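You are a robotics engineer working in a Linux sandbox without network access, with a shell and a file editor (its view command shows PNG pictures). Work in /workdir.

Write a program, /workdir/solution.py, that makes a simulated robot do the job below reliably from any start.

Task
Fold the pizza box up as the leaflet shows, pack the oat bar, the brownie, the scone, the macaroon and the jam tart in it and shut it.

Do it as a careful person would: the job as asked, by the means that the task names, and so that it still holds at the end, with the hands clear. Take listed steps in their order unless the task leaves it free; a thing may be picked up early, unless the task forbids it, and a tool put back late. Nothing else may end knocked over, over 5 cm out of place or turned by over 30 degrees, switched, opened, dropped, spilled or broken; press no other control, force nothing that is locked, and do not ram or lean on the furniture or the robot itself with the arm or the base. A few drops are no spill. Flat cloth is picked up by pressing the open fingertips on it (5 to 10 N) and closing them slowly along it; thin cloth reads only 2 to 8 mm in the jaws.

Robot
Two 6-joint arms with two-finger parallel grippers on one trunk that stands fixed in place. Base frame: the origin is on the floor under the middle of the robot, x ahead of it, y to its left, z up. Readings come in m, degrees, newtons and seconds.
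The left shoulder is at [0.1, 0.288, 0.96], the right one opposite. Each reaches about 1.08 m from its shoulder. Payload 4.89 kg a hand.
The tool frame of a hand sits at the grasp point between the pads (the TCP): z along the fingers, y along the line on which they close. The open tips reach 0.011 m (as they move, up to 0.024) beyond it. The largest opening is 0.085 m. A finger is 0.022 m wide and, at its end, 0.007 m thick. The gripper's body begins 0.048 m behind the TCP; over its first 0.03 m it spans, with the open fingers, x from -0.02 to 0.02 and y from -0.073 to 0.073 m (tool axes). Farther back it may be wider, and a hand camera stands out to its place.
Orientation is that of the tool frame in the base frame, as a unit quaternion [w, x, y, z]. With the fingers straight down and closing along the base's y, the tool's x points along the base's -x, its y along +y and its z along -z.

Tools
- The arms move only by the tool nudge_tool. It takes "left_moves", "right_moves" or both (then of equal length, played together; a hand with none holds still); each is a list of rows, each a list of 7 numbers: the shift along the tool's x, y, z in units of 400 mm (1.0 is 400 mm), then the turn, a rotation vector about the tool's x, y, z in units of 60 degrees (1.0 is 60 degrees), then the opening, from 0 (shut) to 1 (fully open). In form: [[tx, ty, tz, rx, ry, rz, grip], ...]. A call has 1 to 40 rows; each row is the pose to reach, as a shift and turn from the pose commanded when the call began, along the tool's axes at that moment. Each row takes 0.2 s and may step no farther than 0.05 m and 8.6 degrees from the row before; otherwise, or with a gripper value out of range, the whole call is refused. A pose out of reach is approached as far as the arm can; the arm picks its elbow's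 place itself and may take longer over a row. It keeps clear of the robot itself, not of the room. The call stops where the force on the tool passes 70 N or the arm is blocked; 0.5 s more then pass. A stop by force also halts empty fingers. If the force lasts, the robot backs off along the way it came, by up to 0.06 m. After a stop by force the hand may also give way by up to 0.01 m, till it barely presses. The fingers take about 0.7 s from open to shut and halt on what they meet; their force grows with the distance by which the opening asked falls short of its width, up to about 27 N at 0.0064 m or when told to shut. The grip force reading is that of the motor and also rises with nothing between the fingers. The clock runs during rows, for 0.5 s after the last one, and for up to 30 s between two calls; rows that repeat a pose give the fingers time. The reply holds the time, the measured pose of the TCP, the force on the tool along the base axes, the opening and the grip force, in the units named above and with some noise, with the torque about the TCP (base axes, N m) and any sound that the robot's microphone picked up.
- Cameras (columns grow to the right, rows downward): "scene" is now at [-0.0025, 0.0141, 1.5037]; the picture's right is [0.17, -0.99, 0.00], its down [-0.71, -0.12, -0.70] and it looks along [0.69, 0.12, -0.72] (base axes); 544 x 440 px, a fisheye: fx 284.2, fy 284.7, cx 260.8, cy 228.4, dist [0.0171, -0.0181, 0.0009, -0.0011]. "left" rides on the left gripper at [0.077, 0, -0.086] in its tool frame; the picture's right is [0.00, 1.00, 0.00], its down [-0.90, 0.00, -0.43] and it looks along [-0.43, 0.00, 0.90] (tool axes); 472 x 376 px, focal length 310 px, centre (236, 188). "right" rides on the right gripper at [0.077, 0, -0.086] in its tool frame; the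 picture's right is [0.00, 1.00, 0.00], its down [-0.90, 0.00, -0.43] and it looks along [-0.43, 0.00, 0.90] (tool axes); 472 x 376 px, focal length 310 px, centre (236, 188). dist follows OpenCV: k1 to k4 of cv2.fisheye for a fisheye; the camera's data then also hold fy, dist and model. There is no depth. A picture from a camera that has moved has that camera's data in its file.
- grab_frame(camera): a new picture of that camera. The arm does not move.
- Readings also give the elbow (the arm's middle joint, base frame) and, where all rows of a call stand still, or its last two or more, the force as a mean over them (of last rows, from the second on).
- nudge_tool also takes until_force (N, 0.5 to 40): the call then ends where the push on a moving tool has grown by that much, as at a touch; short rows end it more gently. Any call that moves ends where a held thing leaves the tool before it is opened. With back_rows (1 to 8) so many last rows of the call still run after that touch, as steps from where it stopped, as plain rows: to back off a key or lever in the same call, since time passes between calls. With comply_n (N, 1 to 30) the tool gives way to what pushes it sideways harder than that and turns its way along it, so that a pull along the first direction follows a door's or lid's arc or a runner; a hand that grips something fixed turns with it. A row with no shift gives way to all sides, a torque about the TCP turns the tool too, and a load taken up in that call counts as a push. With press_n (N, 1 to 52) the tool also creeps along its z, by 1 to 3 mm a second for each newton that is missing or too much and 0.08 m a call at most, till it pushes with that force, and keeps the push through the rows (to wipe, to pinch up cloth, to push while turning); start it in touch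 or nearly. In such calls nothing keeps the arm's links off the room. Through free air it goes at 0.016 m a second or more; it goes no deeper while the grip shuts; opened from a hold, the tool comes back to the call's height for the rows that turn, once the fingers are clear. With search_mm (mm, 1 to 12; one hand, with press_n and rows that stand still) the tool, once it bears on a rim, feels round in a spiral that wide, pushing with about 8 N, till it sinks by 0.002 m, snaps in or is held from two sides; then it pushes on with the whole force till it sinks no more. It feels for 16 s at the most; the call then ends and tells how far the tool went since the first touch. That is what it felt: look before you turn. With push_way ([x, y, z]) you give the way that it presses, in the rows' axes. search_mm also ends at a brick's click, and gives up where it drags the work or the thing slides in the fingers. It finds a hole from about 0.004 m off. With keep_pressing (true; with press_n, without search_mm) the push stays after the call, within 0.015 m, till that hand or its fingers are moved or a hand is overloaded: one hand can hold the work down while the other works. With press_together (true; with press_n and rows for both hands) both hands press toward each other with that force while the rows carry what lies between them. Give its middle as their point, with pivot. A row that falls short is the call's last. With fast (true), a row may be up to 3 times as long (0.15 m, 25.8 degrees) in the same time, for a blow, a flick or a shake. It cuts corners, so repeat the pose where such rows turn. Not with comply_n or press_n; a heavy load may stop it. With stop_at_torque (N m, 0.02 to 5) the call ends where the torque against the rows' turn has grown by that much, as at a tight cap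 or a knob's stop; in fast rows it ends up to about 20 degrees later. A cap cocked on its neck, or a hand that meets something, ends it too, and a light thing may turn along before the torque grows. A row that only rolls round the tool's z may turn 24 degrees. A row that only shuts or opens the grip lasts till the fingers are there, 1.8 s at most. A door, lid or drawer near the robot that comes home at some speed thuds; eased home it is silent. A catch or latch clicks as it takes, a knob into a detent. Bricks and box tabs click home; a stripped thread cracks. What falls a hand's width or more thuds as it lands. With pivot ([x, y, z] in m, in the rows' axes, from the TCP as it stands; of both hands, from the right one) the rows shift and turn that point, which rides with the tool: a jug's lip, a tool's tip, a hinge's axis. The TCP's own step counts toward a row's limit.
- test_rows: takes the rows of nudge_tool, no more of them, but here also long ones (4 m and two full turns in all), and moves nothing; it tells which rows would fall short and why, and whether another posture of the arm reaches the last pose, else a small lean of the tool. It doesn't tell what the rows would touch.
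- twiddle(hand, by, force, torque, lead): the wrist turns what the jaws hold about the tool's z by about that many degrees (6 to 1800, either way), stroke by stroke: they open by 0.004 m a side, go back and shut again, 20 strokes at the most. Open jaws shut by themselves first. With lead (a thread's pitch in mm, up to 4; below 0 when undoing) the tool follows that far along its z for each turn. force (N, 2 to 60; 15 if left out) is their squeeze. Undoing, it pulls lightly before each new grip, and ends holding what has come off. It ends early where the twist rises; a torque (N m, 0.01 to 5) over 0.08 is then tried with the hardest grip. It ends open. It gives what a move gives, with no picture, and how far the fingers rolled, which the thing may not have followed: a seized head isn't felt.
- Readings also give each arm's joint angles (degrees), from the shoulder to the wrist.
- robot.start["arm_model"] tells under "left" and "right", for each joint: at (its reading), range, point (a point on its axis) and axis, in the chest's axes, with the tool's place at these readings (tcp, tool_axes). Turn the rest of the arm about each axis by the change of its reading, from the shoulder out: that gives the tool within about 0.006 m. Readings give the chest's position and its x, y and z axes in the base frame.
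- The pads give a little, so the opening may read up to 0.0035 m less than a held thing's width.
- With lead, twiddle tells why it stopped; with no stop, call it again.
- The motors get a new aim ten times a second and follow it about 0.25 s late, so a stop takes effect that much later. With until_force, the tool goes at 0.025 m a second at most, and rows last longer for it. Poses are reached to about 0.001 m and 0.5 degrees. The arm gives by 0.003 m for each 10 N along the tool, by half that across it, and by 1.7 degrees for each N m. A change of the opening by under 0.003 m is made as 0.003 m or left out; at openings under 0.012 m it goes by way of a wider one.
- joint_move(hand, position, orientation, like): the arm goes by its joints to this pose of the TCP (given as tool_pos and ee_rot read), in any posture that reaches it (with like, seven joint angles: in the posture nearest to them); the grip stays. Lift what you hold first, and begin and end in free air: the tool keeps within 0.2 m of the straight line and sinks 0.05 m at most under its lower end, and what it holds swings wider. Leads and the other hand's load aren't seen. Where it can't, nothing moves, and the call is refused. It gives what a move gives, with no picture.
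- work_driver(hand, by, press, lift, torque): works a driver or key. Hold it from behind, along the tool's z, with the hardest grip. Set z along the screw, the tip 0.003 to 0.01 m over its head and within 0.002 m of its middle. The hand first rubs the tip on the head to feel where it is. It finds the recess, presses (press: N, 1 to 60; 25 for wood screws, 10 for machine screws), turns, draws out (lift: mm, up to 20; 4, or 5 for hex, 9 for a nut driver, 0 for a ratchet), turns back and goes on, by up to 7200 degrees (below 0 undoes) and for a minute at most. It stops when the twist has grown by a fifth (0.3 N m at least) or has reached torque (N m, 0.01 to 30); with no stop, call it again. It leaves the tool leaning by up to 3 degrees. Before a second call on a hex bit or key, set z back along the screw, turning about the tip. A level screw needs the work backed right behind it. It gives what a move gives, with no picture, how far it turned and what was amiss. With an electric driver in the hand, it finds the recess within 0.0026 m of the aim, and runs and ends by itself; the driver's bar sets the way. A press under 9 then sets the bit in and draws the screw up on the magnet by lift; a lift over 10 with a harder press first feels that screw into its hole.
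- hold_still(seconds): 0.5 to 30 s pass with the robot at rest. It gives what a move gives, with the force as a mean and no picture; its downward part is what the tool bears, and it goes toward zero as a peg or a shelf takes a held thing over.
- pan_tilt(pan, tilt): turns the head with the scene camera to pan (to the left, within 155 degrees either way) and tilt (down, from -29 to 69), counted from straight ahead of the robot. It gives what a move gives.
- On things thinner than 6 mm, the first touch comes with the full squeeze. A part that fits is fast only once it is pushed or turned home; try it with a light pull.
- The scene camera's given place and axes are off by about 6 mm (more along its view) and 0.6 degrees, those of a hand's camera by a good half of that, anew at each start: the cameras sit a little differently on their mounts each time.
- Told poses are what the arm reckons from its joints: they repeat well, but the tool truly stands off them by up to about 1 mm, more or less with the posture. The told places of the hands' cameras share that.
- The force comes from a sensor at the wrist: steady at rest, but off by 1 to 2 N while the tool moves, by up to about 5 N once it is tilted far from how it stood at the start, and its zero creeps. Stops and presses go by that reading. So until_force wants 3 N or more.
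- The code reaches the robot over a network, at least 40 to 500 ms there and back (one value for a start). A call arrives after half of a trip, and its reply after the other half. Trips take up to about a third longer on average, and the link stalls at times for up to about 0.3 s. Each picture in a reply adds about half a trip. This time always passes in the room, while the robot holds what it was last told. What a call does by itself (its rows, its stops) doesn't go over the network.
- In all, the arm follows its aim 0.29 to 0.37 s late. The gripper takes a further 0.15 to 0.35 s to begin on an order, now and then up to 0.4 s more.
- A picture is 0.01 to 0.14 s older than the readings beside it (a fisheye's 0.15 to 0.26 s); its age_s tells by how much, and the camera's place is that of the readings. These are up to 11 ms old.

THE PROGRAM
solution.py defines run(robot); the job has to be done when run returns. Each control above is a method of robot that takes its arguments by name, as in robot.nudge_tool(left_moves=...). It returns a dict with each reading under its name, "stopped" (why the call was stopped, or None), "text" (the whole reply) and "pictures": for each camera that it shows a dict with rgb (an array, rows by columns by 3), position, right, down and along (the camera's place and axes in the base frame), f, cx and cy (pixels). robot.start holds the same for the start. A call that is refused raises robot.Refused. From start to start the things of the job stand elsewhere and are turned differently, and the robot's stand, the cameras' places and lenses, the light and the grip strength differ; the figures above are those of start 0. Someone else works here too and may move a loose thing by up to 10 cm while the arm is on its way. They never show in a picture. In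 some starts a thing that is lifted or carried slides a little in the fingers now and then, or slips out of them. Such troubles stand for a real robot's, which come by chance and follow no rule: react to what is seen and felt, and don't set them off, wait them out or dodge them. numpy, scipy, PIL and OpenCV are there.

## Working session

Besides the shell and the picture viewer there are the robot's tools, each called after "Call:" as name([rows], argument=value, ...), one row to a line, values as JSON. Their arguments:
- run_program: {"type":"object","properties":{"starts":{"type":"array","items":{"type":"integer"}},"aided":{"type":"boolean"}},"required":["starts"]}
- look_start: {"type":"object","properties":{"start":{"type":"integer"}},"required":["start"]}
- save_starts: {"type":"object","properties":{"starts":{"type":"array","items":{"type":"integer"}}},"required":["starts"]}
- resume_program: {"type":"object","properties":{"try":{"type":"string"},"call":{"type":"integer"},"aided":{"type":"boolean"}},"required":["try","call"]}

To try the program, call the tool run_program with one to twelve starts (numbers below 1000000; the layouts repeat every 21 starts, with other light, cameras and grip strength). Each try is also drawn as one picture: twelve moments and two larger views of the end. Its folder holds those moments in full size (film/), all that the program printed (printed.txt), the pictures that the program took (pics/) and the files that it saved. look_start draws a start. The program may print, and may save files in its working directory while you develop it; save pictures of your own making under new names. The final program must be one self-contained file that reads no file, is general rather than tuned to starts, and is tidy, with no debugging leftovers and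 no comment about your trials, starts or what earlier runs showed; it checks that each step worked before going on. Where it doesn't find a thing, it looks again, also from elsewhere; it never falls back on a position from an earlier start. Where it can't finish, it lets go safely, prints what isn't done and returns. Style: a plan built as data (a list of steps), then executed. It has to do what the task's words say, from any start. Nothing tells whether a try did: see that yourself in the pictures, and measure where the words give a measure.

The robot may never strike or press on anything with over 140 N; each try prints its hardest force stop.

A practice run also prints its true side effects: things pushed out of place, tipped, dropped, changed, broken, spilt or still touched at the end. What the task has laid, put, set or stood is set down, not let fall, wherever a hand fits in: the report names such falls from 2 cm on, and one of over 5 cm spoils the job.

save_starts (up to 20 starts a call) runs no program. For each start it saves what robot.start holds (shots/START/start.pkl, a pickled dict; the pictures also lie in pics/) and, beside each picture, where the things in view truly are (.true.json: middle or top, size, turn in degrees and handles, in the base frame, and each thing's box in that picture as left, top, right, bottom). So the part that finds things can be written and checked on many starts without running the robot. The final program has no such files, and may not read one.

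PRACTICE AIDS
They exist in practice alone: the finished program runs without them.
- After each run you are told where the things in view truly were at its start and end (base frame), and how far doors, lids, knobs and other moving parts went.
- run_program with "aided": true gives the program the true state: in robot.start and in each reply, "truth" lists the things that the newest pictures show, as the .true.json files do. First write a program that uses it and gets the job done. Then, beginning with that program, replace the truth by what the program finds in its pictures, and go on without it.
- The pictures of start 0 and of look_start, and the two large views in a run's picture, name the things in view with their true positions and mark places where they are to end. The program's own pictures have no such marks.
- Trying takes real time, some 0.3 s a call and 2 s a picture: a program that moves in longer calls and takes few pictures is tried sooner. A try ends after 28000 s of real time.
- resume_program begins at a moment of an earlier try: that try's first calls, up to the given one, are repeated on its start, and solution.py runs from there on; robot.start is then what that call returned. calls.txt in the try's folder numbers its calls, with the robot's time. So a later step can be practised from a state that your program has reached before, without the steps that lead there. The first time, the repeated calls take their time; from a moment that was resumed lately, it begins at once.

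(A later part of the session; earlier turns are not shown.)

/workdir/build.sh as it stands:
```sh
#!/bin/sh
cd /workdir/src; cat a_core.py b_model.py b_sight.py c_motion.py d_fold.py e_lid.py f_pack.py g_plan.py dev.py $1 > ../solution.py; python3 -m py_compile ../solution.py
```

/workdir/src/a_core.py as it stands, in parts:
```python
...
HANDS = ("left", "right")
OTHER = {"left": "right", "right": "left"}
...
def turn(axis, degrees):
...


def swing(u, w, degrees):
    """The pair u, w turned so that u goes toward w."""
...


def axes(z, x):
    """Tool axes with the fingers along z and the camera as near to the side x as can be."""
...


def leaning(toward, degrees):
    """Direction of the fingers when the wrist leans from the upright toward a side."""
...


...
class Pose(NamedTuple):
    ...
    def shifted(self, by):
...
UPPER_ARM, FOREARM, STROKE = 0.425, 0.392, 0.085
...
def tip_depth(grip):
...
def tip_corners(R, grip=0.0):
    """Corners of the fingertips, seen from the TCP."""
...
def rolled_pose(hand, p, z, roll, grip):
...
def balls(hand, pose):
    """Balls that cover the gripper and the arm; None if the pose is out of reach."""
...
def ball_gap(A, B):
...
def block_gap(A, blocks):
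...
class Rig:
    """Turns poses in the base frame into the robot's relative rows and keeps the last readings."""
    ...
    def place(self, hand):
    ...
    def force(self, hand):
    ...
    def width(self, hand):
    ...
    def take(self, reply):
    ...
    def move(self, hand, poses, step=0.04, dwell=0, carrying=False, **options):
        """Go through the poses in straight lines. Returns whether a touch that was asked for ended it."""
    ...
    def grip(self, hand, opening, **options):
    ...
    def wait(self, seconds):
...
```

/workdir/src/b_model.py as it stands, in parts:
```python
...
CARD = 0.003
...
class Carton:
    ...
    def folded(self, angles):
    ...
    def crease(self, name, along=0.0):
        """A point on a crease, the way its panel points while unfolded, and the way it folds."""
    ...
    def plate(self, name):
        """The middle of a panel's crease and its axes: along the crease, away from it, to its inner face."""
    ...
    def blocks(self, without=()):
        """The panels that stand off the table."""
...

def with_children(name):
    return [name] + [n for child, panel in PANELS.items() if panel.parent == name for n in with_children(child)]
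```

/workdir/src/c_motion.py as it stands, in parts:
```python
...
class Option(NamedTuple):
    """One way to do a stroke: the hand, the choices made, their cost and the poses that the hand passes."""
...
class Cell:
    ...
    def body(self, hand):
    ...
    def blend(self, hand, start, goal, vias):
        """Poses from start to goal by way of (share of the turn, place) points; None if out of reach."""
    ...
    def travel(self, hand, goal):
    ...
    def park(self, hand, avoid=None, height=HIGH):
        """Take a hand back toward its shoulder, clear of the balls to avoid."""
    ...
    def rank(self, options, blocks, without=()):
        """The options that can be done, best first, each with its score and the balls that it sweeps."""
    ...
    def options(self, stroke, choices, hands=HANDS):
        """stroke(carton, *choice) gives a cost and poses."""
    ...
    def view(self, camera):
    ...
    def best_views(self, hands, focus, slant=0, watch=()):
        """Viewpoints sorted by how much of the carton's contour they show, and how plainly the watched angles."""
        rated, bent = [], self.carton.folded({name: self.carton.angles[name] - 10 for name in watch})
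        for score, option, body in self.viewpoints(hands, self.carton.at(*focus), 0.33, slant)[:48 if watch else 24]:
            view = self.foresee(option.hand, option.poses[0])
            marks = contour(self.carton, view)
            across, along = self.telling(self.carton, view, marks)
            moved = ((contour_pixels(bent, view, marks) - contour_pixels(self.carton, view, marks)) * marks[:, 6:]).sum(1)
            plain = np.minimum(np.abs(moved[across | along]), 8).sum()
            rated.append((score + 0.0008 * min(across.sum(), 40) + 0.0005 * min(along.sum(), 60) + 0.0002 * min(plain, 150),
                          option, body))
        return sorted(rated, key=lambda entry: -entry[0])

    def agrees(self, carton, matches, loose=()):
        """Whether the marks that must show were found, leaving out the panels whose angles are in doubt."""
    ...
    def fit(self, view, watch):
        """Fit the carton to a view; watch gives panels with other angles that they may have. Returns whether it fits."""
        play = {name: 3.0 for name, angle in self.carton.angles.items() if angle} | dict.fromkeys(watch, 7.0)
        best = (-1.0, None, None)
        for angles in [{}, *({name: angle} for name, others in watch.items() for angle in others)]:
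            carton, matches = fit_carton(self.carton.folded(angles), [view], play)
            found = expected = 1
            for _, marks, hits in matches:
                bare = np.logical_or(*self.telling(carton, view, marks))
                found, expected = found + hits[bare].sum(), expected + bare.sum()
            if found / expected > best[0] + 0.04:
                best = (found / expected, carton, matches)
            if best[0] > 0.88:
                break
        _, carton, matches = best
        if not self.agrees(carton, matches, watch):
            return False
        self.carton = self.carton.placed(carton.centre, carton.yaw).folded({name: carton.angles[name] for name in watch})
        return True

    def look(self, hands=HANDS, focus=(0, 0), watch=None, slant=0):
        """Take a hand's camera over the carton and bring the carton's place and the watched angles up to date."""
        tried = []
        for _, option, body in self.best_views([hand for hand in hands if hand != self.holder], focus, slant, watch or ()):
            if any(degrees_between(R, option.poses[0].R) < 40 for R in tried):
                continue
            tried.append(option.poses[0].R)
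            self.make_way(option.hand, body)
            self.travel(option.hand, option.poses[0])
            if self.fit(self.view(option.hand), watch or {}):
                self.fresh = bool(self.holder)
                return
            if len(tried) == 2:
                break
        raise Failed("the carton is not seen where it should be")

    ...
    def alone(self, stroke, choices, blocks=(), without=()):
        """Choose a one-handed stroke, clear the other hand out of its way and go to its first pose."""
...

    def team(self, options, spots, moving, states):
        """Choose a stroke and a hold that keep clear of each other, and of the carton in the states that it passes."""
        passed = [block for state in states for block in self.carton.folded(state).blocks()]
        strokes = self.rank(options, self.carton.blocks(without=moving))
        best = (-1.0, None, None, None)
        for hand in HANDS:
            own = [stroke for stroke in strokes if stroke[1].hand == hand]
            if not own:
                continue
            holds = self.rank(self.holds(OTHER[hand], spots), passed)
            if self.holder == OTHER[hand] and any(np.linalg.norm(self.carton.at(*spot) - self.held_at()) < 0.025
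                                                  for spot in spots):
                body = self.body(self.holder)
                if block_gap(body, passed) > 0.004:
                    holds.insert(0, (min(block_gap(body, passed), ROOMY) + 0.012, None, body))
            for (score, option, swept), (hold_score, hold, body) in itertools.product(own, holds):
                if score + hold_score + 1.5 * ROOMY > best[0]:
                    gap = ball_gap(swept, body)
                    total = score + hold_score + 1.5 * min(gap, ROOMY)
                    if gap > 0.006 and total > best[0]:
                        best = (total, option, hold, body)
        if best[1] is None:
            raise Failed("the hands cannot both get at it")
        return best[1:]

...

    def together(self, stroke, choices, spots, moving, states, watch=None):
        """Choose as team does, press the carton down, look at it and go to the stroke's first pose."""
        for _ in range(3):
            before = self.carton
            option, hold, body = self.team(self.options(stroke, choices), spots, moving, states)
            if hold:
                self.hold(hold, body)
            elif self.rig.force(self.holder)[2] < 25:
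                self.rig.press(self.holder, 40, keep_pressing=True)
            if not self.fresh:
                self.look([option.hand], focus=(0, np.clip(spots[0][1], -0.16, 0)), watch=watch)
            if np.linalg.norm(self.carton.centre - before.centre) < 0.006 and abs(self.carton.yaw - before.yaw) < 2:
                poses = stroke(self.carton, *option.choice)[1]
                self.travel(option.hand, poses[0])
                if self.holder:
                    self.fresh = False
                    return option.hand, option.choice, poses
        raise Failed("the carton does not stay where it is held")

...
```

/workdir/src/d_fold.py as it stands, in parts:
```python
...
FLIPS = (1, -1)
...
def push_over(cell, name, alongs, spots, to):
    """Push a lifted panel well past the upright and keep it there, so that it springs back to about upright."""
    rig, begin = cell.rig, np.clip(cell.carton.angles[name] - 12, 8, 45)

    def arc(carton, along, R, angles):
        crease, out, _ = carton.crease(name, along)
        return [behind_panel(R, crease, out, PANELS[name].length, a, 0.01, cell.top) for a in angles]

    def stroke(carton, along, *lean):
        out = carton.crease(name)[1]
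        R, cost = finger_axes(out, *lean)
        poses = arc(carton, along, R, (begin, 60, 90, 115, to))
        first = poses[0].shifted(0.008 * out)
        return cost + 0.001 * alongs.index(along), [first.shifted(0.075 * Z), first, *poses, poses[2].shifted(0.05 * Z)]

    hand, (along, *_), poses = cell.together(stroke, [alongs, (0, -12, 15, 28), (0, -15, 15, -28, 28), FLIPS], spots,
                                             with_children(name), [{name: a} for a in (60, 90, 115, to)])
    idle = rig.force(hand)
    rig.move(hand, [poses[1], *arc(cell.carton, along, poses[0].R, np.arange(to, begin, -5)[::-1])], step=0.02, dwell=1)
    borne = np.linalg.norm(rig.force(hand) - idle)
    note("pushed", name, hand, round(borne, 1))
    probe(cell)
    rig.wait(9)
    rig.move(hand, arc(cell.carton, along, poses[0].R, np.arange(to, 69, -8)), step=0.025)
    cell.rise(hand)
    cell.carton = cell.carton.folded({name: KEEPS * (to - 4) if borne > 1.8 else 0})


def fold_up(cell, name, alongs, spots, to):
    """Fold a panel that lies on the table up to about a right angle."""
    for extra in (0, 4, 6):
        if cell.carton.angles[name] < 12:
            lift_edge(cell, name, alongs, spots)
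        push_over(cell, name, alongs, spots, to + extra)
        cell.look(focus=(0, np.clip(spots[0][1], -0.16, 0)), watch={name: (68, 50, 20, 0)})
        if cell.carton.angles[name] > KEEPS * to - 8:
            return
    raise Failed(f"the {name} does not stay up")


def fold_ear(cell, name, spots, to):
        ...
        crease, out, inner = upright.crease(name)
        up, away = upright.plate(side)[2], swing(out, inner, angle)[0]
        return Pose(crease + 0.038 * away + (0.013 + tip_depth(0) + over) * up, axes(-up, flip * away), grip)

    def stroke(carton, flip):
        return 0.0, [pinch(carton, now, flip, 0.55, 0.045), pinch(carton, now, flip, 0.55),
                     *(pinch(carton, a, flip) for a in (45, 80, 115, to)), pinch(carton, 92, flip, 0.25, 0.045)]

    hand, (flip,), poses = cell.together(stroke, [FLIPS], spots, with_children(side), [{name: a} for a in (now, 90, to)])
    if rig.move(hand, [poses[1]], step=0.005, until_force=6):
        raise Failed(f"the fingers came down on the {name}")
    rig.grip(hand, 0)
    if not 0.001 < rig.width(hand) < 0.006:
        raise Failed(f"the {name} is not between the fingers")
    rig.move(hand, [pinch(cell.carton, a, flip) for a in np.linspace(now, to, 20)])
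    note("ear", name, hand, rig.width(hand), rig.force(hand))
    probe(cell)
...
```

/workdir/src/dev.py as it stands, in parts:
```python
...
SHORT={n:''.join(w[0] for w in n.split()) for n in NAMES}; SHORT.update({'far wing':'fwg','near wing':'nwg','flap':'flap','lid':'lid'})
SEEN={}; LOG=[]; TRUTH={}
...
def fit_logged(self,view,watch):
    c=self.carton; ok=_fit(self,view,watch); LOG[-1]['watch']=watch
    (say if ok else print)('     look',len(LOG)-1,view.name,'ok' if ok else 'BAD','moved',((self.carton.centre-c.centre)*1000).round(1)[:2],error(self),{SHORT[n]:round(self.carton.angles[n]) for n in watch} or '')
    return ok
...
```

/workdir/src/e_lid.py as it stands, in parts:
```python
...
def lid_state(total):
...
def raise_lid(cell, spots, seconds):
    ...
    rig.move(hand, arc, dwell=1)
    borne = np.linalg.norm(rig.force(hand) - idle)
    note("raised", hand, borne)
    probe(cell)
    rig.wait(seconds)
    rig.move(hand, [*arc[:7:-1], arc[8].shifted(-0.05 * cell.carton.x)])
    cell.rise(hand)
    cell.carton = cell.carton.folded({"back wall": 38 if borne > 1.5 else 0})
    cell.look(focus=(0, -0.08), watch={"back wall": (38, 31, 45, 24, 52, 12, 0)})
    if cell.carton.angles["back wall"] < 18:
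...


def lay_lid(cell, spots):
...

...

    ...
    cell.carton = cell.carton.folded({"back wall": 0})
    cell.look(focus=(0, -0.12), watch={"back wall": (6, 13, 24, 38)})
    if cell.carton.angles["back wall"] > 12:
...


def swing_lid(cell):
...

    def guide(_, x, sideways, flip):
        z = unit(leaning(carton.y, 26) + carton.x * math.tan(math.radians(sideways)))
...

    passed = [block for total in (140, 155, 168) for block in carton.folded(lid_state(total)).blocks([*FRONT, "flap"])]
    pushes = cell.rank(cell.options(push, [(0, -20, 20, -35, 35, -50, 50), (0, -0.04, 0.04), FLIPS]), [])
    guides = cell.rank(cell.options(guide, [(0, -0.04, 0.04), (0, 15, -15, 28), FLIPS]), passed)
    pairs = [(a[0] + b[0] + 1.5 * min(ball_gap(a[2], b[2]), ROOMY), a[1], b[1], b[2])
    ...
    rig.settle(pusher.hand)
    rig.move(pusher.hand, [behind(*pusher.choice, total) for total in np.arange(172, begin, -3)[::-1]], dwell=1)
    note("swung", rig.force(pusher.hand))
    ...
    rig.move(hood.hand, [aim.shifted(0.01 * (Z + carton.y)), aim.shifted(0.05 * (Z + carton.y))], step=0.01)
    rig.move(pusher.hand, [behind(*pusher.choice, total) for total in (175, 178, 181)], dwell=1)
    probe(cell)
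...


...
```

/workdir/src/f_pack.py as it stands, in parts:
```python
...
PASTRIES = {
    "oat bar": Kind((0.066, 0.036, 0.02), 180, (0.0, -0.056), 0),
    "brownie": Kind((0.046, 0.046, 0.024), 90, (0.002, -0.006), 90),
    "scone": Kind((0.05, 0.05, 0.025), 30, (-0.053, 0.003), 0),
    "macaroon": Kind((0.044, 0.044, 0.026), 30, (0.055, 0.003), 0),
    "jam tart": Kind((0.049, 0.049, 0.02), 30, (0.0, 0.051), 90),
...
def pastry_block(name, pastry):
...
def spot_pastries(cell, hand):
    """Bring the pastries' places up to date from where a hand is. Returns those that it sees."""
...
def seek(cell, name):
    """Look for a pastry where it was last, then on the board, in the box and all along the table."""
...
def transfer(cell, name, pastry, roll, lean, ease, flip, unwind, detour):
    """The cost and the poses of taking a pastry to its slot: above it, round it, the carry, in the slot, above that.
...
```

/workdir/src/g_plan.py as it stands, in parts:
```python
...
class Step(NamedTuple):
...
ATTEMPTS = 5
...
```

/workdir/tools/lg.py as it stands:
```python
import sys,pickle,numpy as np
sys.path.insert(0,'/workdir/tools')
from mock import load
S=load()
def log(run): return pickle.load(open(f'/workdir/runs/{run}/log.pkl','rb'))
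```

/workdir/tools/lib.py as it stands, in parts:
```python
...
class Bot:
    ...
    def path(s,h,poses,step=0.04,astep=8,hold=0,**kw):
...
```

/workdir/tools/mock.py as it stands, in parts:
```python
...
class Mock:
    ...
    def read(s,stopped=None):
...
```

View /workdir/view/a.png

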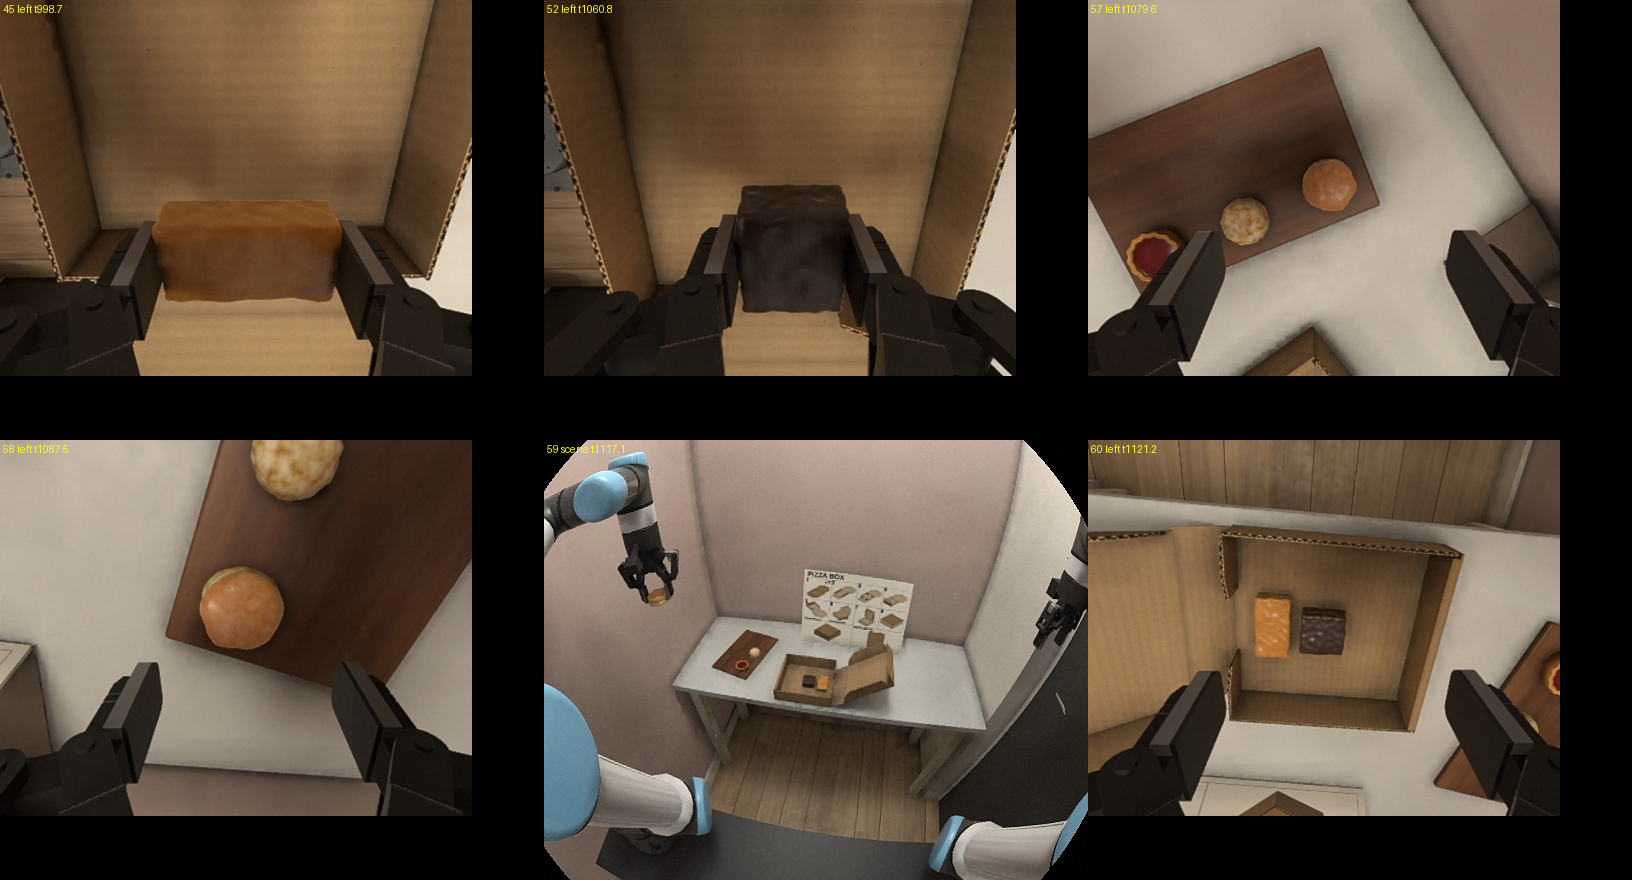

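```bash
cd /workdir && cat > src/exp.py <<'E'
def griptest(cell,name,hard):
    rig,kind=cell.rig,PASTRIES[name]; pastry=seek(cell,name)
    others=[pastry_block(o,f) for o,f in cell.pastries.items() if o!=name]
    def stroke(_,roll,lean):
        c,p=transfer(cell,name,pastry,roll,lean,0,1,0,0); return c+0.001*(roll%kind.turns),p[:2]
    hand,_,_,(above,take)=cell.alone(stroke,[range(0,360,min(kind.turns,90)),(0,-12,12,-24,24)],others,without=['board'])
    spot_pastries(cell,hand); rig.move(hand,[take],step=0.01); w=round((take.grip*STROKE-0.018)*1000)
    rd=lambda:f"{rig.width(hand)*1000:.1f}/{rig.reading[hand+'_finger_force']}"
    for d in (1,3,5,7):
        rig.grip(hand,(w+6)/85); rig.grip(hand,(w-d)/85); out=[rd()]
        for _ in range(3): rig.wait(0.5); out.append(rd())
        print(name,w,'-',d,*out)
        if rig.reading[hand+'_finger_force']>5: break
    if hard:
        rig.grip(hand,0); rig.wait(1); print('hard',rd())
    rig.grip(hand,take.grip); rig.move(hand,[above],step=0.02); spot_pastries(cell,hand)
PLAN=[PLAN[0]]+[Step('grip '+n,griptest,(n,n=='brownie')) for n in PASTRIES]
E
./build.sh exp.py
```

```text
(no output)
```

Call:
run_program(starts=[31], aided=true)

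```text
start 31: the program ran to its end; ended at 256 s after 159 calls; force stops 0; side effects: bake brownie broken; picture: runs/043_start31/film.png
truly, at the start (base frame, m): pizza box middle [0.763, 0.003, 0.741], turned -180.0 degrees; oat bar middle [0.866, 0.435, 0.76], turned -18.0 degrees; pizza box inside top [0.763, 0.001, 0.743], turned -180.0 degrees; brownie middle [0.769, 0.458, 0.762], turned -98.0 degrees; scone middle [0.883, 0.345, 0.763], turned -84.0 degrees; macaroon middle [0.797, 0.363, 0.763], turned 166.0 degrees; jam tart middle [0.712, 0.386, 0.76], turned 166.0 degrees; pizza box right back ear middle [0.648, -0.119, 0.741], turned to 0.0 degrees (shut 90.0, open 0.0); pizza box right side middle [0.647, 0.002, 0.741], turned to 0.0 degrees (shut 90.0, open 0.0); pizza box right lid wing middle [0.658, -0.24, 0.741], turned to 0.0 degrees (shut 90.0, open 0.0); pizza box back wall middle [0.764, -0.119, 0.741], turned to -0.0 degrees (shut 90.0, open 0.0); pizza box right front ear middle [0.646, 0.124, 0.741], turned to -0.0 degrees (shut 90.0, open 0.0); pizza box lid middle [0.765, -0.236, 0.741], turned to 0.0 degrees (shut 90.0, open 0.0); serving board middle [0.807, 0.406, 0.745], turned -104.0 degrees; pizza box front wall middle [0.763, 0.124, 0.741], turned to -0.0 degrees (shut 90.0, open 0.0); pizza box wall top middle [0.762, 0.153, 0.741], turned to -0.0 degrees (shut 90.0, open 0.0)
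truly, at the end (base frame, m): pizza box middle [0.763, 0.003, 0.741], turned -180.0 degrees; oat bar middle [0.866, 0.435, 0.76], turned -18.0 degrees; pizza box inside top [0.763, 0.001, 0.743], turned -180.0 degrees; brownie middle [0.768, 0.458, 0.762], turned -98.0 degrees; scone middle [0.883, 0.345, 0.763], turned -84.0 degrees; macaroon middle [0.797, 0.363, 0.763], turned 166.0 degrees; jam tart middle [0.712, 0.386, 0.76], turned 166.0 degrees; serving board middle [0.807, 0.406, 0.745], turned -104.0 degrees; pizza box inner wall middle [0.762, 0.181, 0.741], turned to -0.0 degrees (shut 90.0, open 0.0); pizza box wall top middle [0.762, 0.153, 0.742], turned to -0.0 degrees (shut 90.0, open 0.0); pizza box front wall middle [0.763, 0.124, 0.741], turned to 0.0 degrees (shut 90.0, open 0.0); pizza box right front ear middle [0.646, 0.124, 0.742], turned to 0.0 degrees (shut 90.0, open 0.0); pizza box left front ear middle [0.879, 0.126, 0.742], turned to 0.0 degrees (shut 90.0, open 0.0); pizza box right side middle [0.647, 0.002, 0.741], turned to 0.0 degrees (shut 90.0, open 0.0); pizza box right lid wing middle [0.658, -0.24, 0.742], turned to 0.0 degrees (shut 90.0, open 0.0); pizza box left side middle [0.88, 0.003, 0.742], turned to 0.0 degrees (shut 90.0, open 0.0)
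truly, parts that move: pizza box right back ear turns from 90 (shut) to 0 (open) degrees: 0 at the start, 0 to 0 on the way, 0 at the end; pizza box right side turns from 90 (shut) to 0 (open) degrees: 0 at the start, 0 to 0 on the way, 0 at the end; pizza box right lid wing turns from 90 (shut) to 0 (open) degrees: 0 at the start, 0 to 0 on the way, 0 at the end; pizza box back wall turns from 90 (shut) to 0 (open) degrees: -0 at the start, -0 to -0 on the way, 0 at the end; pizza box right front ear turns from 90 (shut) to 0 (open) degrees: -0 at the start, -0 to -0 on the way, 0 at the end; pizza box lid turns from 90 (shut) to 0 (open) degrees: 0 at the start, 0 to 0 on the way, 0 at the end; pizza box front wall turns from 90 (shut) to 0 (open) degrees: -0 at the start, -0 to -0 on the way, 0 at the end; pizza box wall top turns from 90 (shut) to 0 (open) degrees: -0 at the start, -0 to -0 on the way, -0 at the end
T0 c0 find the blank
     err [-0.   0.7] 0.1 top 0.7398 table [ 0.577 -0.54 ] 1.18 0.466
T61 c25 grip oat bar
oat bar 36 - 1 35.7/1.6 35.7/0.9 35.7/2.3 35.7/1.8
oat bar 36 - 3 34.8/4.2 34.8/3.9 34.8/4.2 34.8/4.1
oat bar 36 - 5 33.9/9.5 33.9/9.7 33.9/10.1 33.9/9.3
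T96 c48 grip brownie
brownie 46 - 1 45.6/0.3 45.6/0.9 45.6/0.6 45.6/0.4
brownie 46 - 3 40.8/2.7 40.8/2.8 40.8/3.3 40.8/2.7
brownie 46 - 5 41.1/1.8 41.7/1.8 41.7/2.1 41.7/2.0
brownie 46 - 7 40.5/3.0 40.5/2.7 40.5/2.7 40.5/2.6
hard 17.7/22.4
T139 c78 grip scone
scone 50 - 1 49.5/0.9 49.5/0.2 49.5/0.6 49.5/0.1
scone 50 - 3 47.1/1.3 47.1/0.8 47.1/0.9 47.1/0.9
scone 50 - 5 45.6/1.2 45.6/0.9 45.9/1.4 45.6/2.2
scone 50 - 7 44.4/2.1 44.4/2.0 44.4/2.3 44.4/2.2
T178 c107 grip macaroon
macaroon 44 - 1 44.1/2.3 44.1/1.6 44.1/1.9 44.1/2.1
macaroon 44 - 3 43.5/4.0 43.5/4.4 43.5/4.5 43.5/4.3
macaroon 44 - 5 43.2/10.9 43.2/10.6 43.2/10.8 43.2/10.9
T215 c131 grip jam tart
jam tart 49 - 1 48.0/0.3 48.0/0.5 48.3/0.8 48.0/0.3
jam tart 49 - 3 46.5/1.4 46.5/1.2 46.5/1.6 46.5/0.6
jam tart 49 - 5 45.3/1.3 44.7/1.1 45.3/1.0 45.3/0.6
jam tart 49 - 7 43.2/2.4 43.2/2.9 43.2/3.1 43.2/2.8
The box is folded, packed and shut.
```

```bash
cd /workdir && ls runs/042_start20/film; grep -n '^5[01][0-9]' runs/042_start20/calls.txt | sed -n 10,16p | cut -c1-300; sed -n 659,700p runs/042_start20/trace.txt | grep -E 'reach|stopped' | cut -c1-420; python3 tools/show.py 042_start20 view/a.png 3 1.0 78 79 80 81 82 83
```

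```text
00_0s.png
01_51s.png
02_108s.png
03_179s.png
04_294s.png
05_458s.png
06_762s.png
07_941s.png
08_1110s.png
09_1250s.png
10_1381s.png
11_1547s.png
509:509 1407.0 s grab_frame
510:510 1408.8 s nudge_tool
511:511 1411.4 s nudge_tool
512:512 1419.7 s nudge_tool
513:513 1426.9 s nudge_tool
514:514 1429.9 s nudge_tool
515:515 1431.1 s nudge_tool
556 1541.4 left swing_lid<shut_lid n23  p[0.4396, -0.1729, 0.8695] F[0.4, 0.7, 1.0] w0.0 g34.7 oF[-0.0, 2.0, 22.0]  ['left hand out of reach, approached as far as the arm can: row 16 (row 16: the arm would meet the other arm; short by 0.02 m and 3.0 degrees)']
559 1547.2 left park<find_again n15  p[0.4316, -0.1464, 0.8993] F[0.9, 0.5, 0.2] w0.0 g34.5 oF[-1.0, 0.0, 1.0]  ['left hand out of reach, approached as far as the arm can: row 2 (row 2: the arm would meet the other arm; short by 0.027 m and 2.0 degrees)']
```

View /workdir/view/a.png

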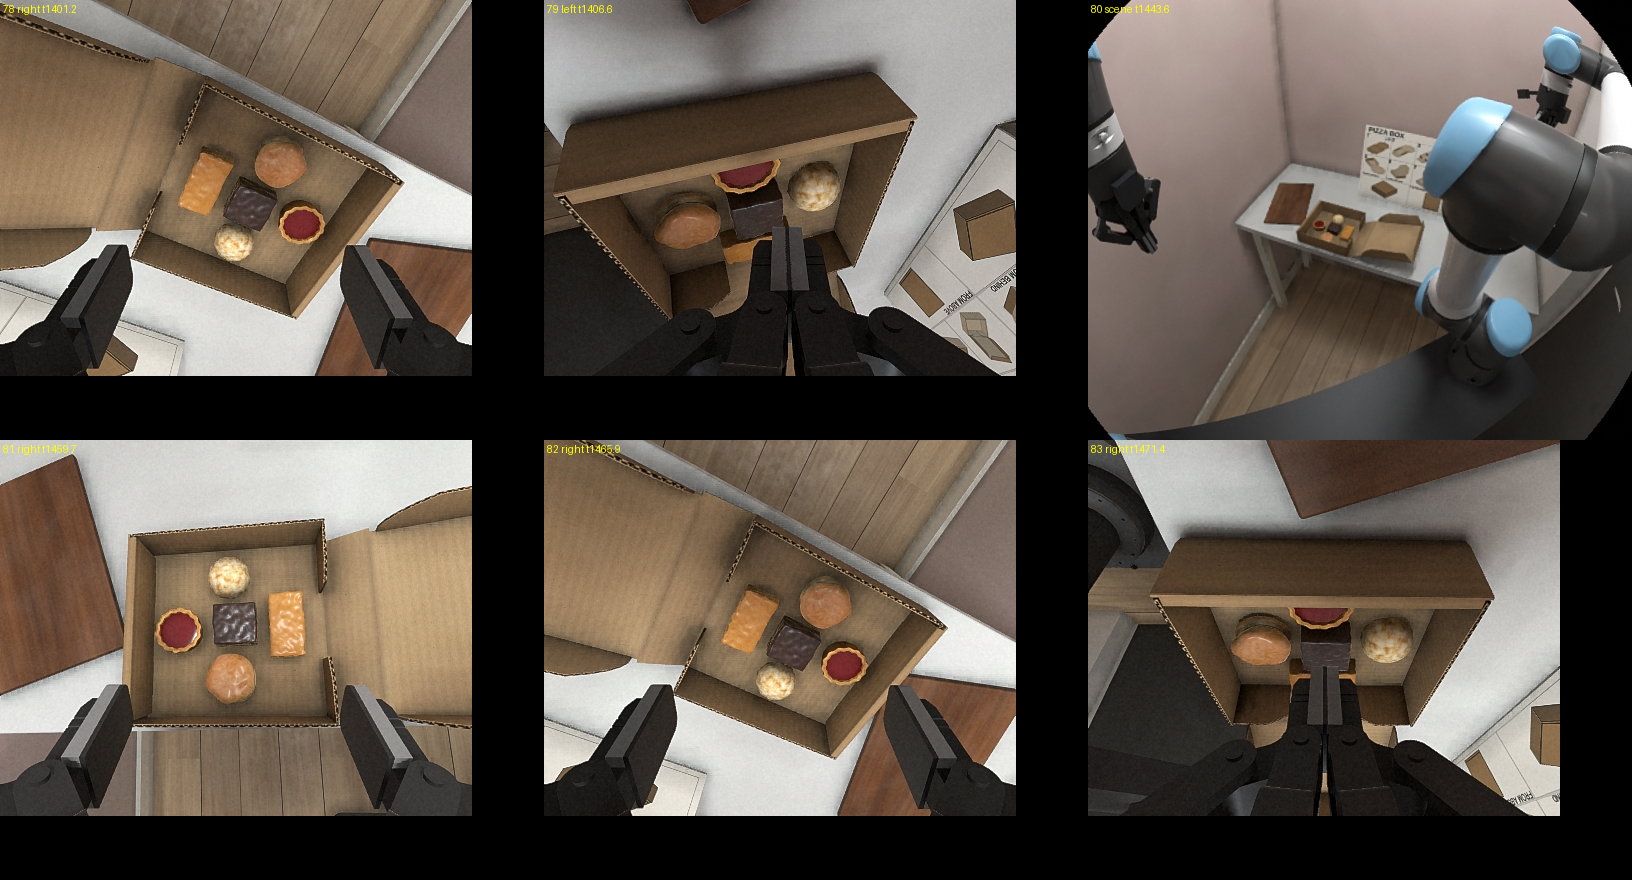

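```bash
cd /workdir && cat > src/exp.py <<'E'
_move=Rig.move
def move(self,hand,poses,**k):
    if len(poses)>36 and k.get('dwell')==1:
        for j in range(0,len(poses),4):
            _move(self,hand,poses[j:j+4],**k); o=OTHER[hand]
            print(j,self.force(hand),'other',self.force(o),(self.place(o)-self.aim[o].p).round(4),self.reading[o+'_joint angles'][3],'gap',round(ball_gap(CELL[0].body(hand),CELL[0].body(o)),3))
            if j>=24: CELL[0].view('scene'); print({k:round(v) for k,v in SEEN.items() if k in('lid','back wall')})
        return False
    return _move(self,hand,poses,**k)
Rig.move=move; CELL=[]; _sw=swing_lid; ATTEMPTS=1
def swing_lid(cell): CELL.append(cell); _sw(cell)
E
python3 tools/resume.py 042_start20 'shut' 'shut' src/exp.py
```

```text
try 042_start20 call 505
```

Call:
resume_program(try="042_start20", call=505, aided=true)

```text
start 20: the program ran to its end; ended at 1445 s after 22 calls; force stops 1, the hardest at 74 N; side effects: bake box lid is still touched; bake box flap is still touched; picture: runs/044_start20/film.png
truly, at the start (base frame, m): pizza box middle [0.631, -0.38, 0.741], turned 142.0 degrees; oat bar middle [0.858, -0.182, 0.76], turned 149.0 degrees; pizza box inside top [0.63, -0.381, 0.743], turned 142.0 degrees; brownie middle [0.947, -0.228, 0.762], turned 69.0 degrees; scone middle [0.862, -0.091, 0.763], turned 83.0 degrees; macaroon middle [0.942, -0.128, 0.763], turned -27.0 degrees; jam tart middle [1.019, -0.17, 0.76], turned -27.0 degrees; leaflet middle [0.752, -0.639, 0.888], turned -135.0 degrees; pizza box left back ear middle [0.648, -0.547, 0.741], turned to 0.0 degrees (shut 90.0, open 0.0); pizza box left side middle [0.723, -0.452, 0.741], turned to 0.0 degrees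 (shut 90.0, open 0.0); pizza box back wall middle [0.556, -0.475, 0.741], turned to -0.0 degrees (shut 90.0, open 0.0); pizza box left lid wing middle [0.565, -0.636, 0.741], turned to 0.0 degrees (shut 90.0, open 0.0); pizza box lid middle [0.484, -0.567, 0.741], turned to 0.0 degrees (shut 90.0, open 0.0); pizza box left front ear middle [0.798, -0.355, 0.741], turned to -0.0 degrees (shut 90.0, open 0.0); pizza box right back ear middle [0.464, -0.403, 0.741], turned to 0.0 degrees (shut 90.0, open 0.0); pizza box right side middle [0.539, -0.308, 0.741], turned to 0.0 degrees (shut 90.0, open 0.0)
truly, at the end (base frame, m): pizza box middle [0.698, -0.272, 0.741], turned 135.0 degrees; oat bar middle [0.659, -0.313, 0.753], turned 136.0 degrees; pizza box inside top [0.697, -0.274, 0.743], turned 135.0 degrees; brownie middle [0.697, -0.277, 0.755], turned 136.0 degrees; scone middle [0.662, -0.236, 0.756], turned 77.0 degrees; macaroon middle [0.739, -0.31, 0.756], turned -45.0 degrees; jam tart middle [0.735, -0.232, 0.753], turned 15.0 degrees; pizza box lid middle [0.62, -0.351, 0.882], turned to -9.6 degrees (shut 90.0, open 0.0); pizza box wall top middle [0.763, -0.206, 0.792], turned to 85.7 degrees (shut 90.0, open 0.0); pizza box inner wall middle [0.761, -0.209, 0.767], turned to 93.4 degrees (shut 90.0, open 0.0); pizza box front wall middle [0.766, -0.204, 0.767], turned to 89.4 degrees (shut 90.0, open 0.0); pizza box back wall middle [0.63, -0.341, 0.767], turned to 90.7 degrees (shut 90.0, open 0.0); pizza box left lid wing middle [0.697, -0.4, 0.888], turned to 84.5 degrees (shut 90.0, open 0.0); pizza box right lid wing middle [0.57, -0.276, 0.888], turned to 85.4 degrees (shut 90.0, open 0.0); pizza box lid flap middle [0.624, -0.348, 0.964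], turned to 122.5 degrees (shut 90.0, open 0.0); pizza box left back ear middle [0.68, -0.382, 0.767], turned to 95.2 degrees (shut 90.0, open 0.0)
truly, parts that move: pizza box left back ear turns from 90 (shut) to 0 (open) degrees: 0 at the start, -4.7 to 153.6 on the way, 95.2 at the end; pizza box left side turns from 90 (shut) to 0 (open) degrees: 0 at the start, 0 to 136.8 on the way, 89.1 at the end; pizza box back wall turns from 90 (shut) to 0 (open) degrees: -0 at the start, -0.4 to 92.4 on the way, 90.7 at the end; pizza box left lid wing turns from 90 (shut) to 0 (open) degrees: 0 at the start, 0 to 142.5 on the way, 84.5 at the end; pizza box lid turns from 90 (shut) to 0 (open) degrees: 0 at the start, -41.3 to 0.1 on the way, -9.6 at the end; pizza box left front ear turns from 90 (shut) to 0 (open) degrees: -0 at the start, -4.7 to 147.3 on the way, 90.8 at the end; pizza box right back ear turns from 90 (shut) to 0 (open) degrees: 0 at the start, -2.4 to 153.1 on the way, 90.8 at the end; pizza box right side turns from 90 (shut) to 0 (open) degrees: 0 at the start, 0 to 135.6 on the way, 89.1 at the end
T1397 c505 shut the lid
    hood left [ 0.0015  0.0003 -0.0038]
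0 [-3.2 -0.1  1. ] other [-1.1  1.8 22.8] [ 0.002   0.0002 -0.007 ] 38.3 gap 0.261
4 [-5.5 -1.1 -1.7] other [-0.5  2.2 22.4] [ 0.0022  0.0005 -0.0071] 38.3 gap 0.246
8 [-6.6 -1.4 -1.8] other [ 0.7  2.8 22.3] [ 0.0027  0.0009 -0.0072] 38.3 gap 0.23
12 [-10.1  -6.   -0.2] other [ 2.4  3.7 22.3] [ 0.0031  0.0011 -0.0071] 38.3 gap 0.211
16 [-21.2 -18.4   1.2] other [13.1 13.  20.5] [ 0.0083  0.0062 -0.007 ] 38.4 gap 0.192
20 [-24.5 -24.    0.5] other [18.5 18.4 22.3] [ 0.011   0.0094 -0.0069] 38.4 gap 0.18
24 [-29.  -26.4   7.9] other [20.5 20.5 22.6] [ 0.0121  0.0102 -0.006 ] 38.5 gap 0.169
{'back wall': 92, 'lid': -21}
28 [-36.4 -31.4  23.6] other [21.7 21.  22.1] [ 0.0124  0.0107 -0.0056] 38.5 gap 0.159
{'back wall': 92, 'lid': -16}
32 [-39.8 -36.8  38.3] other [22.1 21.1 22.3] [ 0.0122  0.0108 -0.0051] 38.5 gap 0.14
{'back wall': 92, 'lid': -10}
shut the lid: the right hand was stopped: stopped in row 4 (right hand): the force on the tool passed its limit at 74 N (the readings are from after the stop); the commanded pose is now the measured one
Not done: shut the lid; take the hands away
```

```bash
cd /workdir && python3 -c "
from PIL import Image
im=Image.open('runs/044_start20/film.png'); print(im.size); w,h=im.size; im.crop((0,h-h*45//100,w,h)).save('view/a.png')"
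```

```text
(1280, 1000)
```

View /workdir/view/a.png

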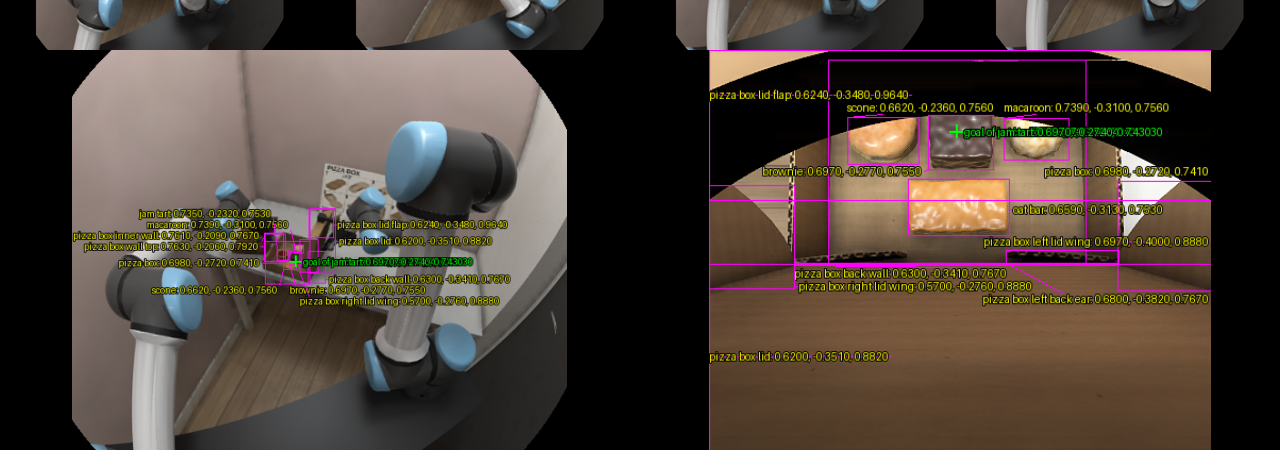

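```bash
cd /workdir && python3 - <<'E'
def sub(f,*pairs):
    s=open(f).read()
    for a,b in zip(pairs[::2],pairs[1::2]):
        assert a in s,(f,a); s=s.replace(a,b)
    open(f,'w').write(s)
open('tools/sub.py','w').write('''def sub(f,*pairs):
    f='/workdir/src/'+f; s=open(f).read()
    for a,b in zip(pairs[::2],pairs[1::2]):
        assert a in s,(f,a); s=s.replace(a,b)
    open(f,'w').write(s)
def between(f,a,b,new):
    f='/workdir/src/'+f; s=open(f).read(); i=s.index(a); j=s.index(b,i) if b else len(s); open(f,'w').write(s[:i]+new+s[j:])
''')
import sys; sys.path.insert(0,'tools')
from sub import *
sub('c_motion.py',
'''        rated, bent = [], self.carton.folded({name: self.carton.angles[name] - 10 for name in watch})''',
'''        rated, bent = [], self.carton.folded({name: self.carton.angles[name] - 10 for other in watch for name in other})''',
'''watch gives panels with other angles that they may have. Returns whether it fits."""
''','''watch lists other angles that panels may have. Returns whether it fits."""
        loose = sorted({name for other in watch for name in other})
''',
'dict.fromkeys(watch, 7.0)','dict.fromkeys(loose, 7.0)',
'for angles in [{}, *({name: angle} for name, others in watch.items() for angle in others)]:','for angles in [{}, *watch]:',
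'self.agrees(carton, matches, watch):','self.agrees(carton, matches, loose):',
'carton.angles[name] for name in watch})\n        return True','carton.angles[name] for name in loose})\n        return True',
'focus=(0, 0), watch=None, slant=0','focus=(0, 0), watch=(), slant=0',
'focus, slant, watch or ())','focus, slant, watch)',
'self.view(option.hand), watch or {})','self.view(option.hand), watch)',
'moving, states, watch=None):','moving, states):',
'-0.16, 0)), watch=watch)','-0.16, 0)))')
sub('b_model.py','def with_children(','''def either(name, *angles):
    return [{name: angle} for angle in angles]


def with_children(''')
sub('d_fold.py','watch={name: (68, 50, 20, 0)}','watch=either(name, 68, 50, 20, 0)','[{name: a} for a in (60, 90, 115, to)]','either(name, 60, 90, 115, to)','[{name: a} for a in (now, 90, to)]','either(name, now, 90, to)')
sub('e_lid.py','watch={"back wall": (38, 31, 45, 24, 52, 12, 0)}','watch=either("back wall", 38, 31, 45, 24, 52, 12, 0)',
'watch={"back wall": (6, 13, 24, 38)}','watch=either("back wall", 6, 13, 24, 38)')
between('e_lid.py','def swing_lid(','    def guide(','''def swing_lid(cell):
    """One hand bears on the front wall and guides the flap, the other swings the lid over from behind its crease."""
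    rig, carton, begin = cell.rig, cell.carton, 34

    def behind(veer, x, roll, total):
        point, _, away, face = carton.folded(lid_state(total)).plate("lid")
        toward = turn(Z, veer) @ -carton.y
        z = leaning(toward, np.interp(total, (60, 150), (66, 30)))
        R = axes(z, turn(z, roll) @ toward)
        corners = tip_corners(R)
        p = point + 0.05 * away - face * CARD / 2 - corners[np.argmax(corners @ face)]
        return Pose(p + carton.x * (x - (p + R[:, 2] * tip_depth(0) - carton.centre) @ carton.x), R)

    def push(_, veer, x, roll, back):
        arc = [behind(veer, x, roll, total) for total in np.linspace(begin, 180, 6)]
        return 0.0001 * (abs(veer) + abs(roll)) + 0.05 * (abs(x) + back), [arc[0].shifted(-back * carton.y), *arc]

''')
sub('e_lid.py','''    pushes = cell.rank(cell.options(push, [(0, -20, 20, -35, 35, -50, 50), (0, -0.04, 0.04), FLIPS]), [])
''','''    pushes = cell.options(push, [(0, -20, 20, -35, 35, -50, 50), (0, -0.04, 0.04), (0, -30, 30), (0.04, 0.07, 0.1)])
    pushes = [entry for entry in cell.rank(pushes, []) if block_gap(balls(entry[1].hand, entry[1].poses[0]), carton.blocks()) > 0.006]
''',
'''    rig.move(pusher.hand, [behind(*pusher.choice, total) for total in np.arange(172, begin, -3)[::-1]], dwell=1)''',
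'''    rig.move(pusher.hand, pusher.poses[1:2], step=0.012)
    rig.move(pusher.hand, [behind(*pusher.choice[:3], total) for total in np.arange(172, begin, -3)[::-1]], dwell=1)''',
'behind(*pusher.choice, total) for total in (175','behind(*pusher.choice[:3], total) for total in (175',
'''    swing_lid(cell)
    cell.look(watch={"lid": (82, 72, 60, 50)}, slant=40)
''','''    cell.look(focus=(0, -0.02), watch=either("back wall", 31, 45, 52))
    swing_lid(cell)
    cell.look(watch=either("lid", 82, 72, 60, 50), slant=40)
''')
sub('dev.py',"{SHORT[n]:round(self.carton.angles[n]) for n in watch}","{SHORT[n]:round(self.carton.angles[n]) for o in watch for n in o}")
E
cat > src/exp.py <<'E'
ATTEMPTS=1
def calib(cell):
    rig=cell.rig; ch=np.random.default_rng(1); out=[]
    for rep in range(4):
        hand=HANDS[rep%2]; o=OTHER[hand]
        cell.park(hand)
        while True:
            p=np.array([ch.uniform(0.45,0.65),ch.uniform(-0.25,0.05),ch.uniform(0.95,1.05)]); z=leaning(swing(X,Y,ch.uniform(0,360))[0],ch.uniform(0,35))
            g=rolled_pose(o,p,z,ch.uniform(-90,90),0.0)
            if g and cell.rank([Option(o,(),0,[g])],cell.carton.blocks()): break
        cell.travel(o,g); body=cell.body(o); a=rig.aim[hand]; n=0
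        for tries in range(400):
            q=p+ch.uniform(-1,1,3)*[0.3,0.3,0.12]; z=leaning(swing(X,Y,ch.uniform(0,360))[0],ch.uniform(0,55)); goal=rolled_pose(hand,q,z,ch.uniform(-90,90),0.0)
            way=goal and cell.blend(hand,a,goal,[])
            if not way or len(way)>38 or ball_gap(balls(hand,goal),body)>-0.01: continue
            rows=[[*(a.R.T@(w.p-a.p)/0.4).tolist(),*(Rotation.from_matrix(a.R.T@w.R).as_rotvec(degrees=True)/60).tolist(),0.0] for w in way]
            t=rig.robot.test_rows(**{hand+'_moves':rows})['text']
            import re; m=re.search(r'row (\d+): the arm would meet the other arm; short by ([\d.]+) m',t)
            if m:
                k=int(m[1])-1; short=float(m[2]); prev=way[k-1] if k else a; f=max(0,1-short/max(np.linalg.norm(way[k].p-prev.p),1e-6))
                A=balls(hand,prev)*(1-f)+balls(hand,way[k])*f
                D=np.linalg.norm(A[:,None,:3]-body[None,:,:3],axis=2)-A[:,3:]-body[:,3]; i,j=np.unravel_index(D.argmin(),D.shape)
                out.append((round(D.min()*1000),int(i),int(j))); n+=1
            if n>=14: break
    print(sorted(out))
PLAN[-1]=Step('calib',calib)
E
python3 tools/resume.py 042_start20 'shut' '' src/exp.py
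```

```text
try 042_start20 call 505
```

Call:
resume_program(try="042_start20", call=505, aided=true)

```text
start 20: the program crashed; ended at 1460 s after 19 calls; force stops 0; side effects: none; picture: runs/045_start20/film.png
truly, at the start (base frame, m): pizza box middle [0.631, -0.38, 0.741], turned 142.0 degrees; oat bar middle [0.858, -0.182, 0.76], turned 149.0 degrees; pizza box inside top [0.63, -0.381, 0.743], turned 142.0 degrees; brownie middle [0.947, -0.228, 0.762], turned 69.0 degrees; scone middle [0.862, -0.091, 0.763], turned 83.0 degrees; macaroon middle [0.942, -0.128, 0.763], turned -27.0 degrees; jam tart middle [1.019, -0.17, 0.76], turned -27.0 degrees; leaflet middle [0.752, -0.639, 0.888], turned -135.0 degrees; pizza box left back ear middle [0.648, -0.547, 0.741], turned to 0.0 degrees (shut 90.0, open 0.0); pizza box left side middle [0.723, -0.452, 0.741], turned to 0.0 degrees (shut 90.0, open 0.0); pizza box back wall middle [0.556, -0.475, 0.741], turned to -0.0 degrees (shut 90.0, open 0.0); pizza box left lid wing middle [0.565, -0.636, 0.741], turned to 0.0 degrees (shut 90.0, open 0.0); pizza box lid middle [0.484, -0.567, 0.741], turned to 0.0 degrees (shut 90.0, open 0.0); pizza box left front ear middle [0.798, -0.355, 0.741], turned to -0.0 degrees (shut 90.0, open 0.0); pizza box right back ear middle [0.464, -0.403, 0.741], turned to 0.0 degrees (shut 90.0, open 0.0); pizza box right side middle [0.539, -0.308, 0.741], turned to 0.0 degrees (shut 90.0, open 0.0)
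truly, at the end (base frame, m): pizza box middle [0.678, -0.291, 0.741], turned 135.0 degrees; pizza box right side middle [0.613, -0.226, 0.767], turned to 89.2 degrees (shut 90.0, open 0.0); pizza box right lid wing middle [0.615, -0.23, 0.772], turned to 87.8 degrees (shut 90.0, open 0.0); pizza box wall top middle [0.744, -0.225, 0.792], turned to 86.0 degrees (shut 90.0, open 0.0); pizza box lid flap middle [0.739, -0.23, 0.771], turned to 90.3 degrees (shut 90.0, open 0.0); pizza box front wall middle [0.746, -0.222, 0.767], turned to 89.4 degrees (shut 90.0, open 0.0); pizza box inner wall middle [0.741, -0.227, 0.767], turned to 93.2 degrees (shut 90.0, open 0.0); pizza box lid middle [0.675, -0.294, 0.791], turned to 89.9 degrees (shut 90.0, open 0.0); pizza box back wall middle [0.61, -0.359, 0.767], turned to 90.2 degrees (shut 90.0, open 0.0)
truly, parts that move: pizza box left back ear turns from 90 (shut) to 0 (open) degrees: 0 at the start, 0 to 90.5 on the way, 90.4 at the end; pizza box left side turns from 90 (shut) to 0 (open) degrees: 0 at the start, 0 to 89.2 on the way, 89.2 at the end; pizza box back wall turns from 90 (shut) to 0 (open) degrees: -0 at the start, -0 to 90.5 on the way, 90.2 at the end; pizza box left lid wing turns from 90 (shut) to 0 (open) degrees: 0 at the start, 0 to 87.8 on the way, 87.8 at the end; pizza box lid turns from 90 (shut) to 0 (open) degrees: 0 at the start, -0.8 to 89.9 on the way, 89.9 at the end; pizza box left front ear turns from 90 (shut) to 0 (open) degrees: -0 at the start, -0 to -0 on the way, -0 at the end; pizza box right back ear turns from 90 (shut) to 0 (open) degrees: 0 at the start, 0 to 90.8 on the way, 90.8 at the end; pizza box right side turns from 90 (shut) to 0 (open) degrees: 0 at the start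, 0 to 89.2 on the way, 89.2 at the end
T1397 c505 shut the lid
    hood left [ 0.0016  0.0006 -0.0038]
    swung [-2.7 -1.3  2.9]
T1451 c521 calib
Traceback (most recent call last):
  File "solution.py", line 1974, in run
    try: _run(robot)
         ~~~~^^^^^^^
  File "solution.py", line 1889, in run
    if not carry_out(cell, step):
           ~~~~~~~~~^^^^^^^^^^^^
  File "solution.py", line 1964, in carry_out
    STEP[0]=step.says; print('T%.0f'%cell.rig.reading.get('t',0),'c%d'%COUNT[0],step.says); ok=_carry_out(cell,step)
                                                                                               ~~~~~~~~~~^^^^^^^^^^^
  File "solution.py", line 1876, in carry_out
    step.action(cell, *step.arguments)
    ~~~~~~~~~~~^^^^^^^^^^^^^^^^^^^^^^^
  File "solution.py", line 2001, in calib
    t=rig.robot.test_rows(**{hand+'_moves':rows})['text']
      ~~~~~~~~~~~~~~~~~~~^^^^^^^^^^^^^^^^^^^^^^^^
  File "solution.py", line 1944, in call
    line+=f" n{len(k[h+'_moves'])} {o or ''} p{f(r[h+'_tool_pos'])} F{f(r[h+'_force'],1)} w{r[h+'_gripper_width']} g{r[h+'_finger_force']} oF{f(r[OTHER[h]+'_force'],0)} {r['stopped'] or ''} {[l for l in r['text'].splitlines() if l.startswith('heard') or 'short' in l or 'reach' in l] or ''}"
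                                                 ~^^^^^^^^^^^^^^^
KeyError: 'left_tool_pos'
```

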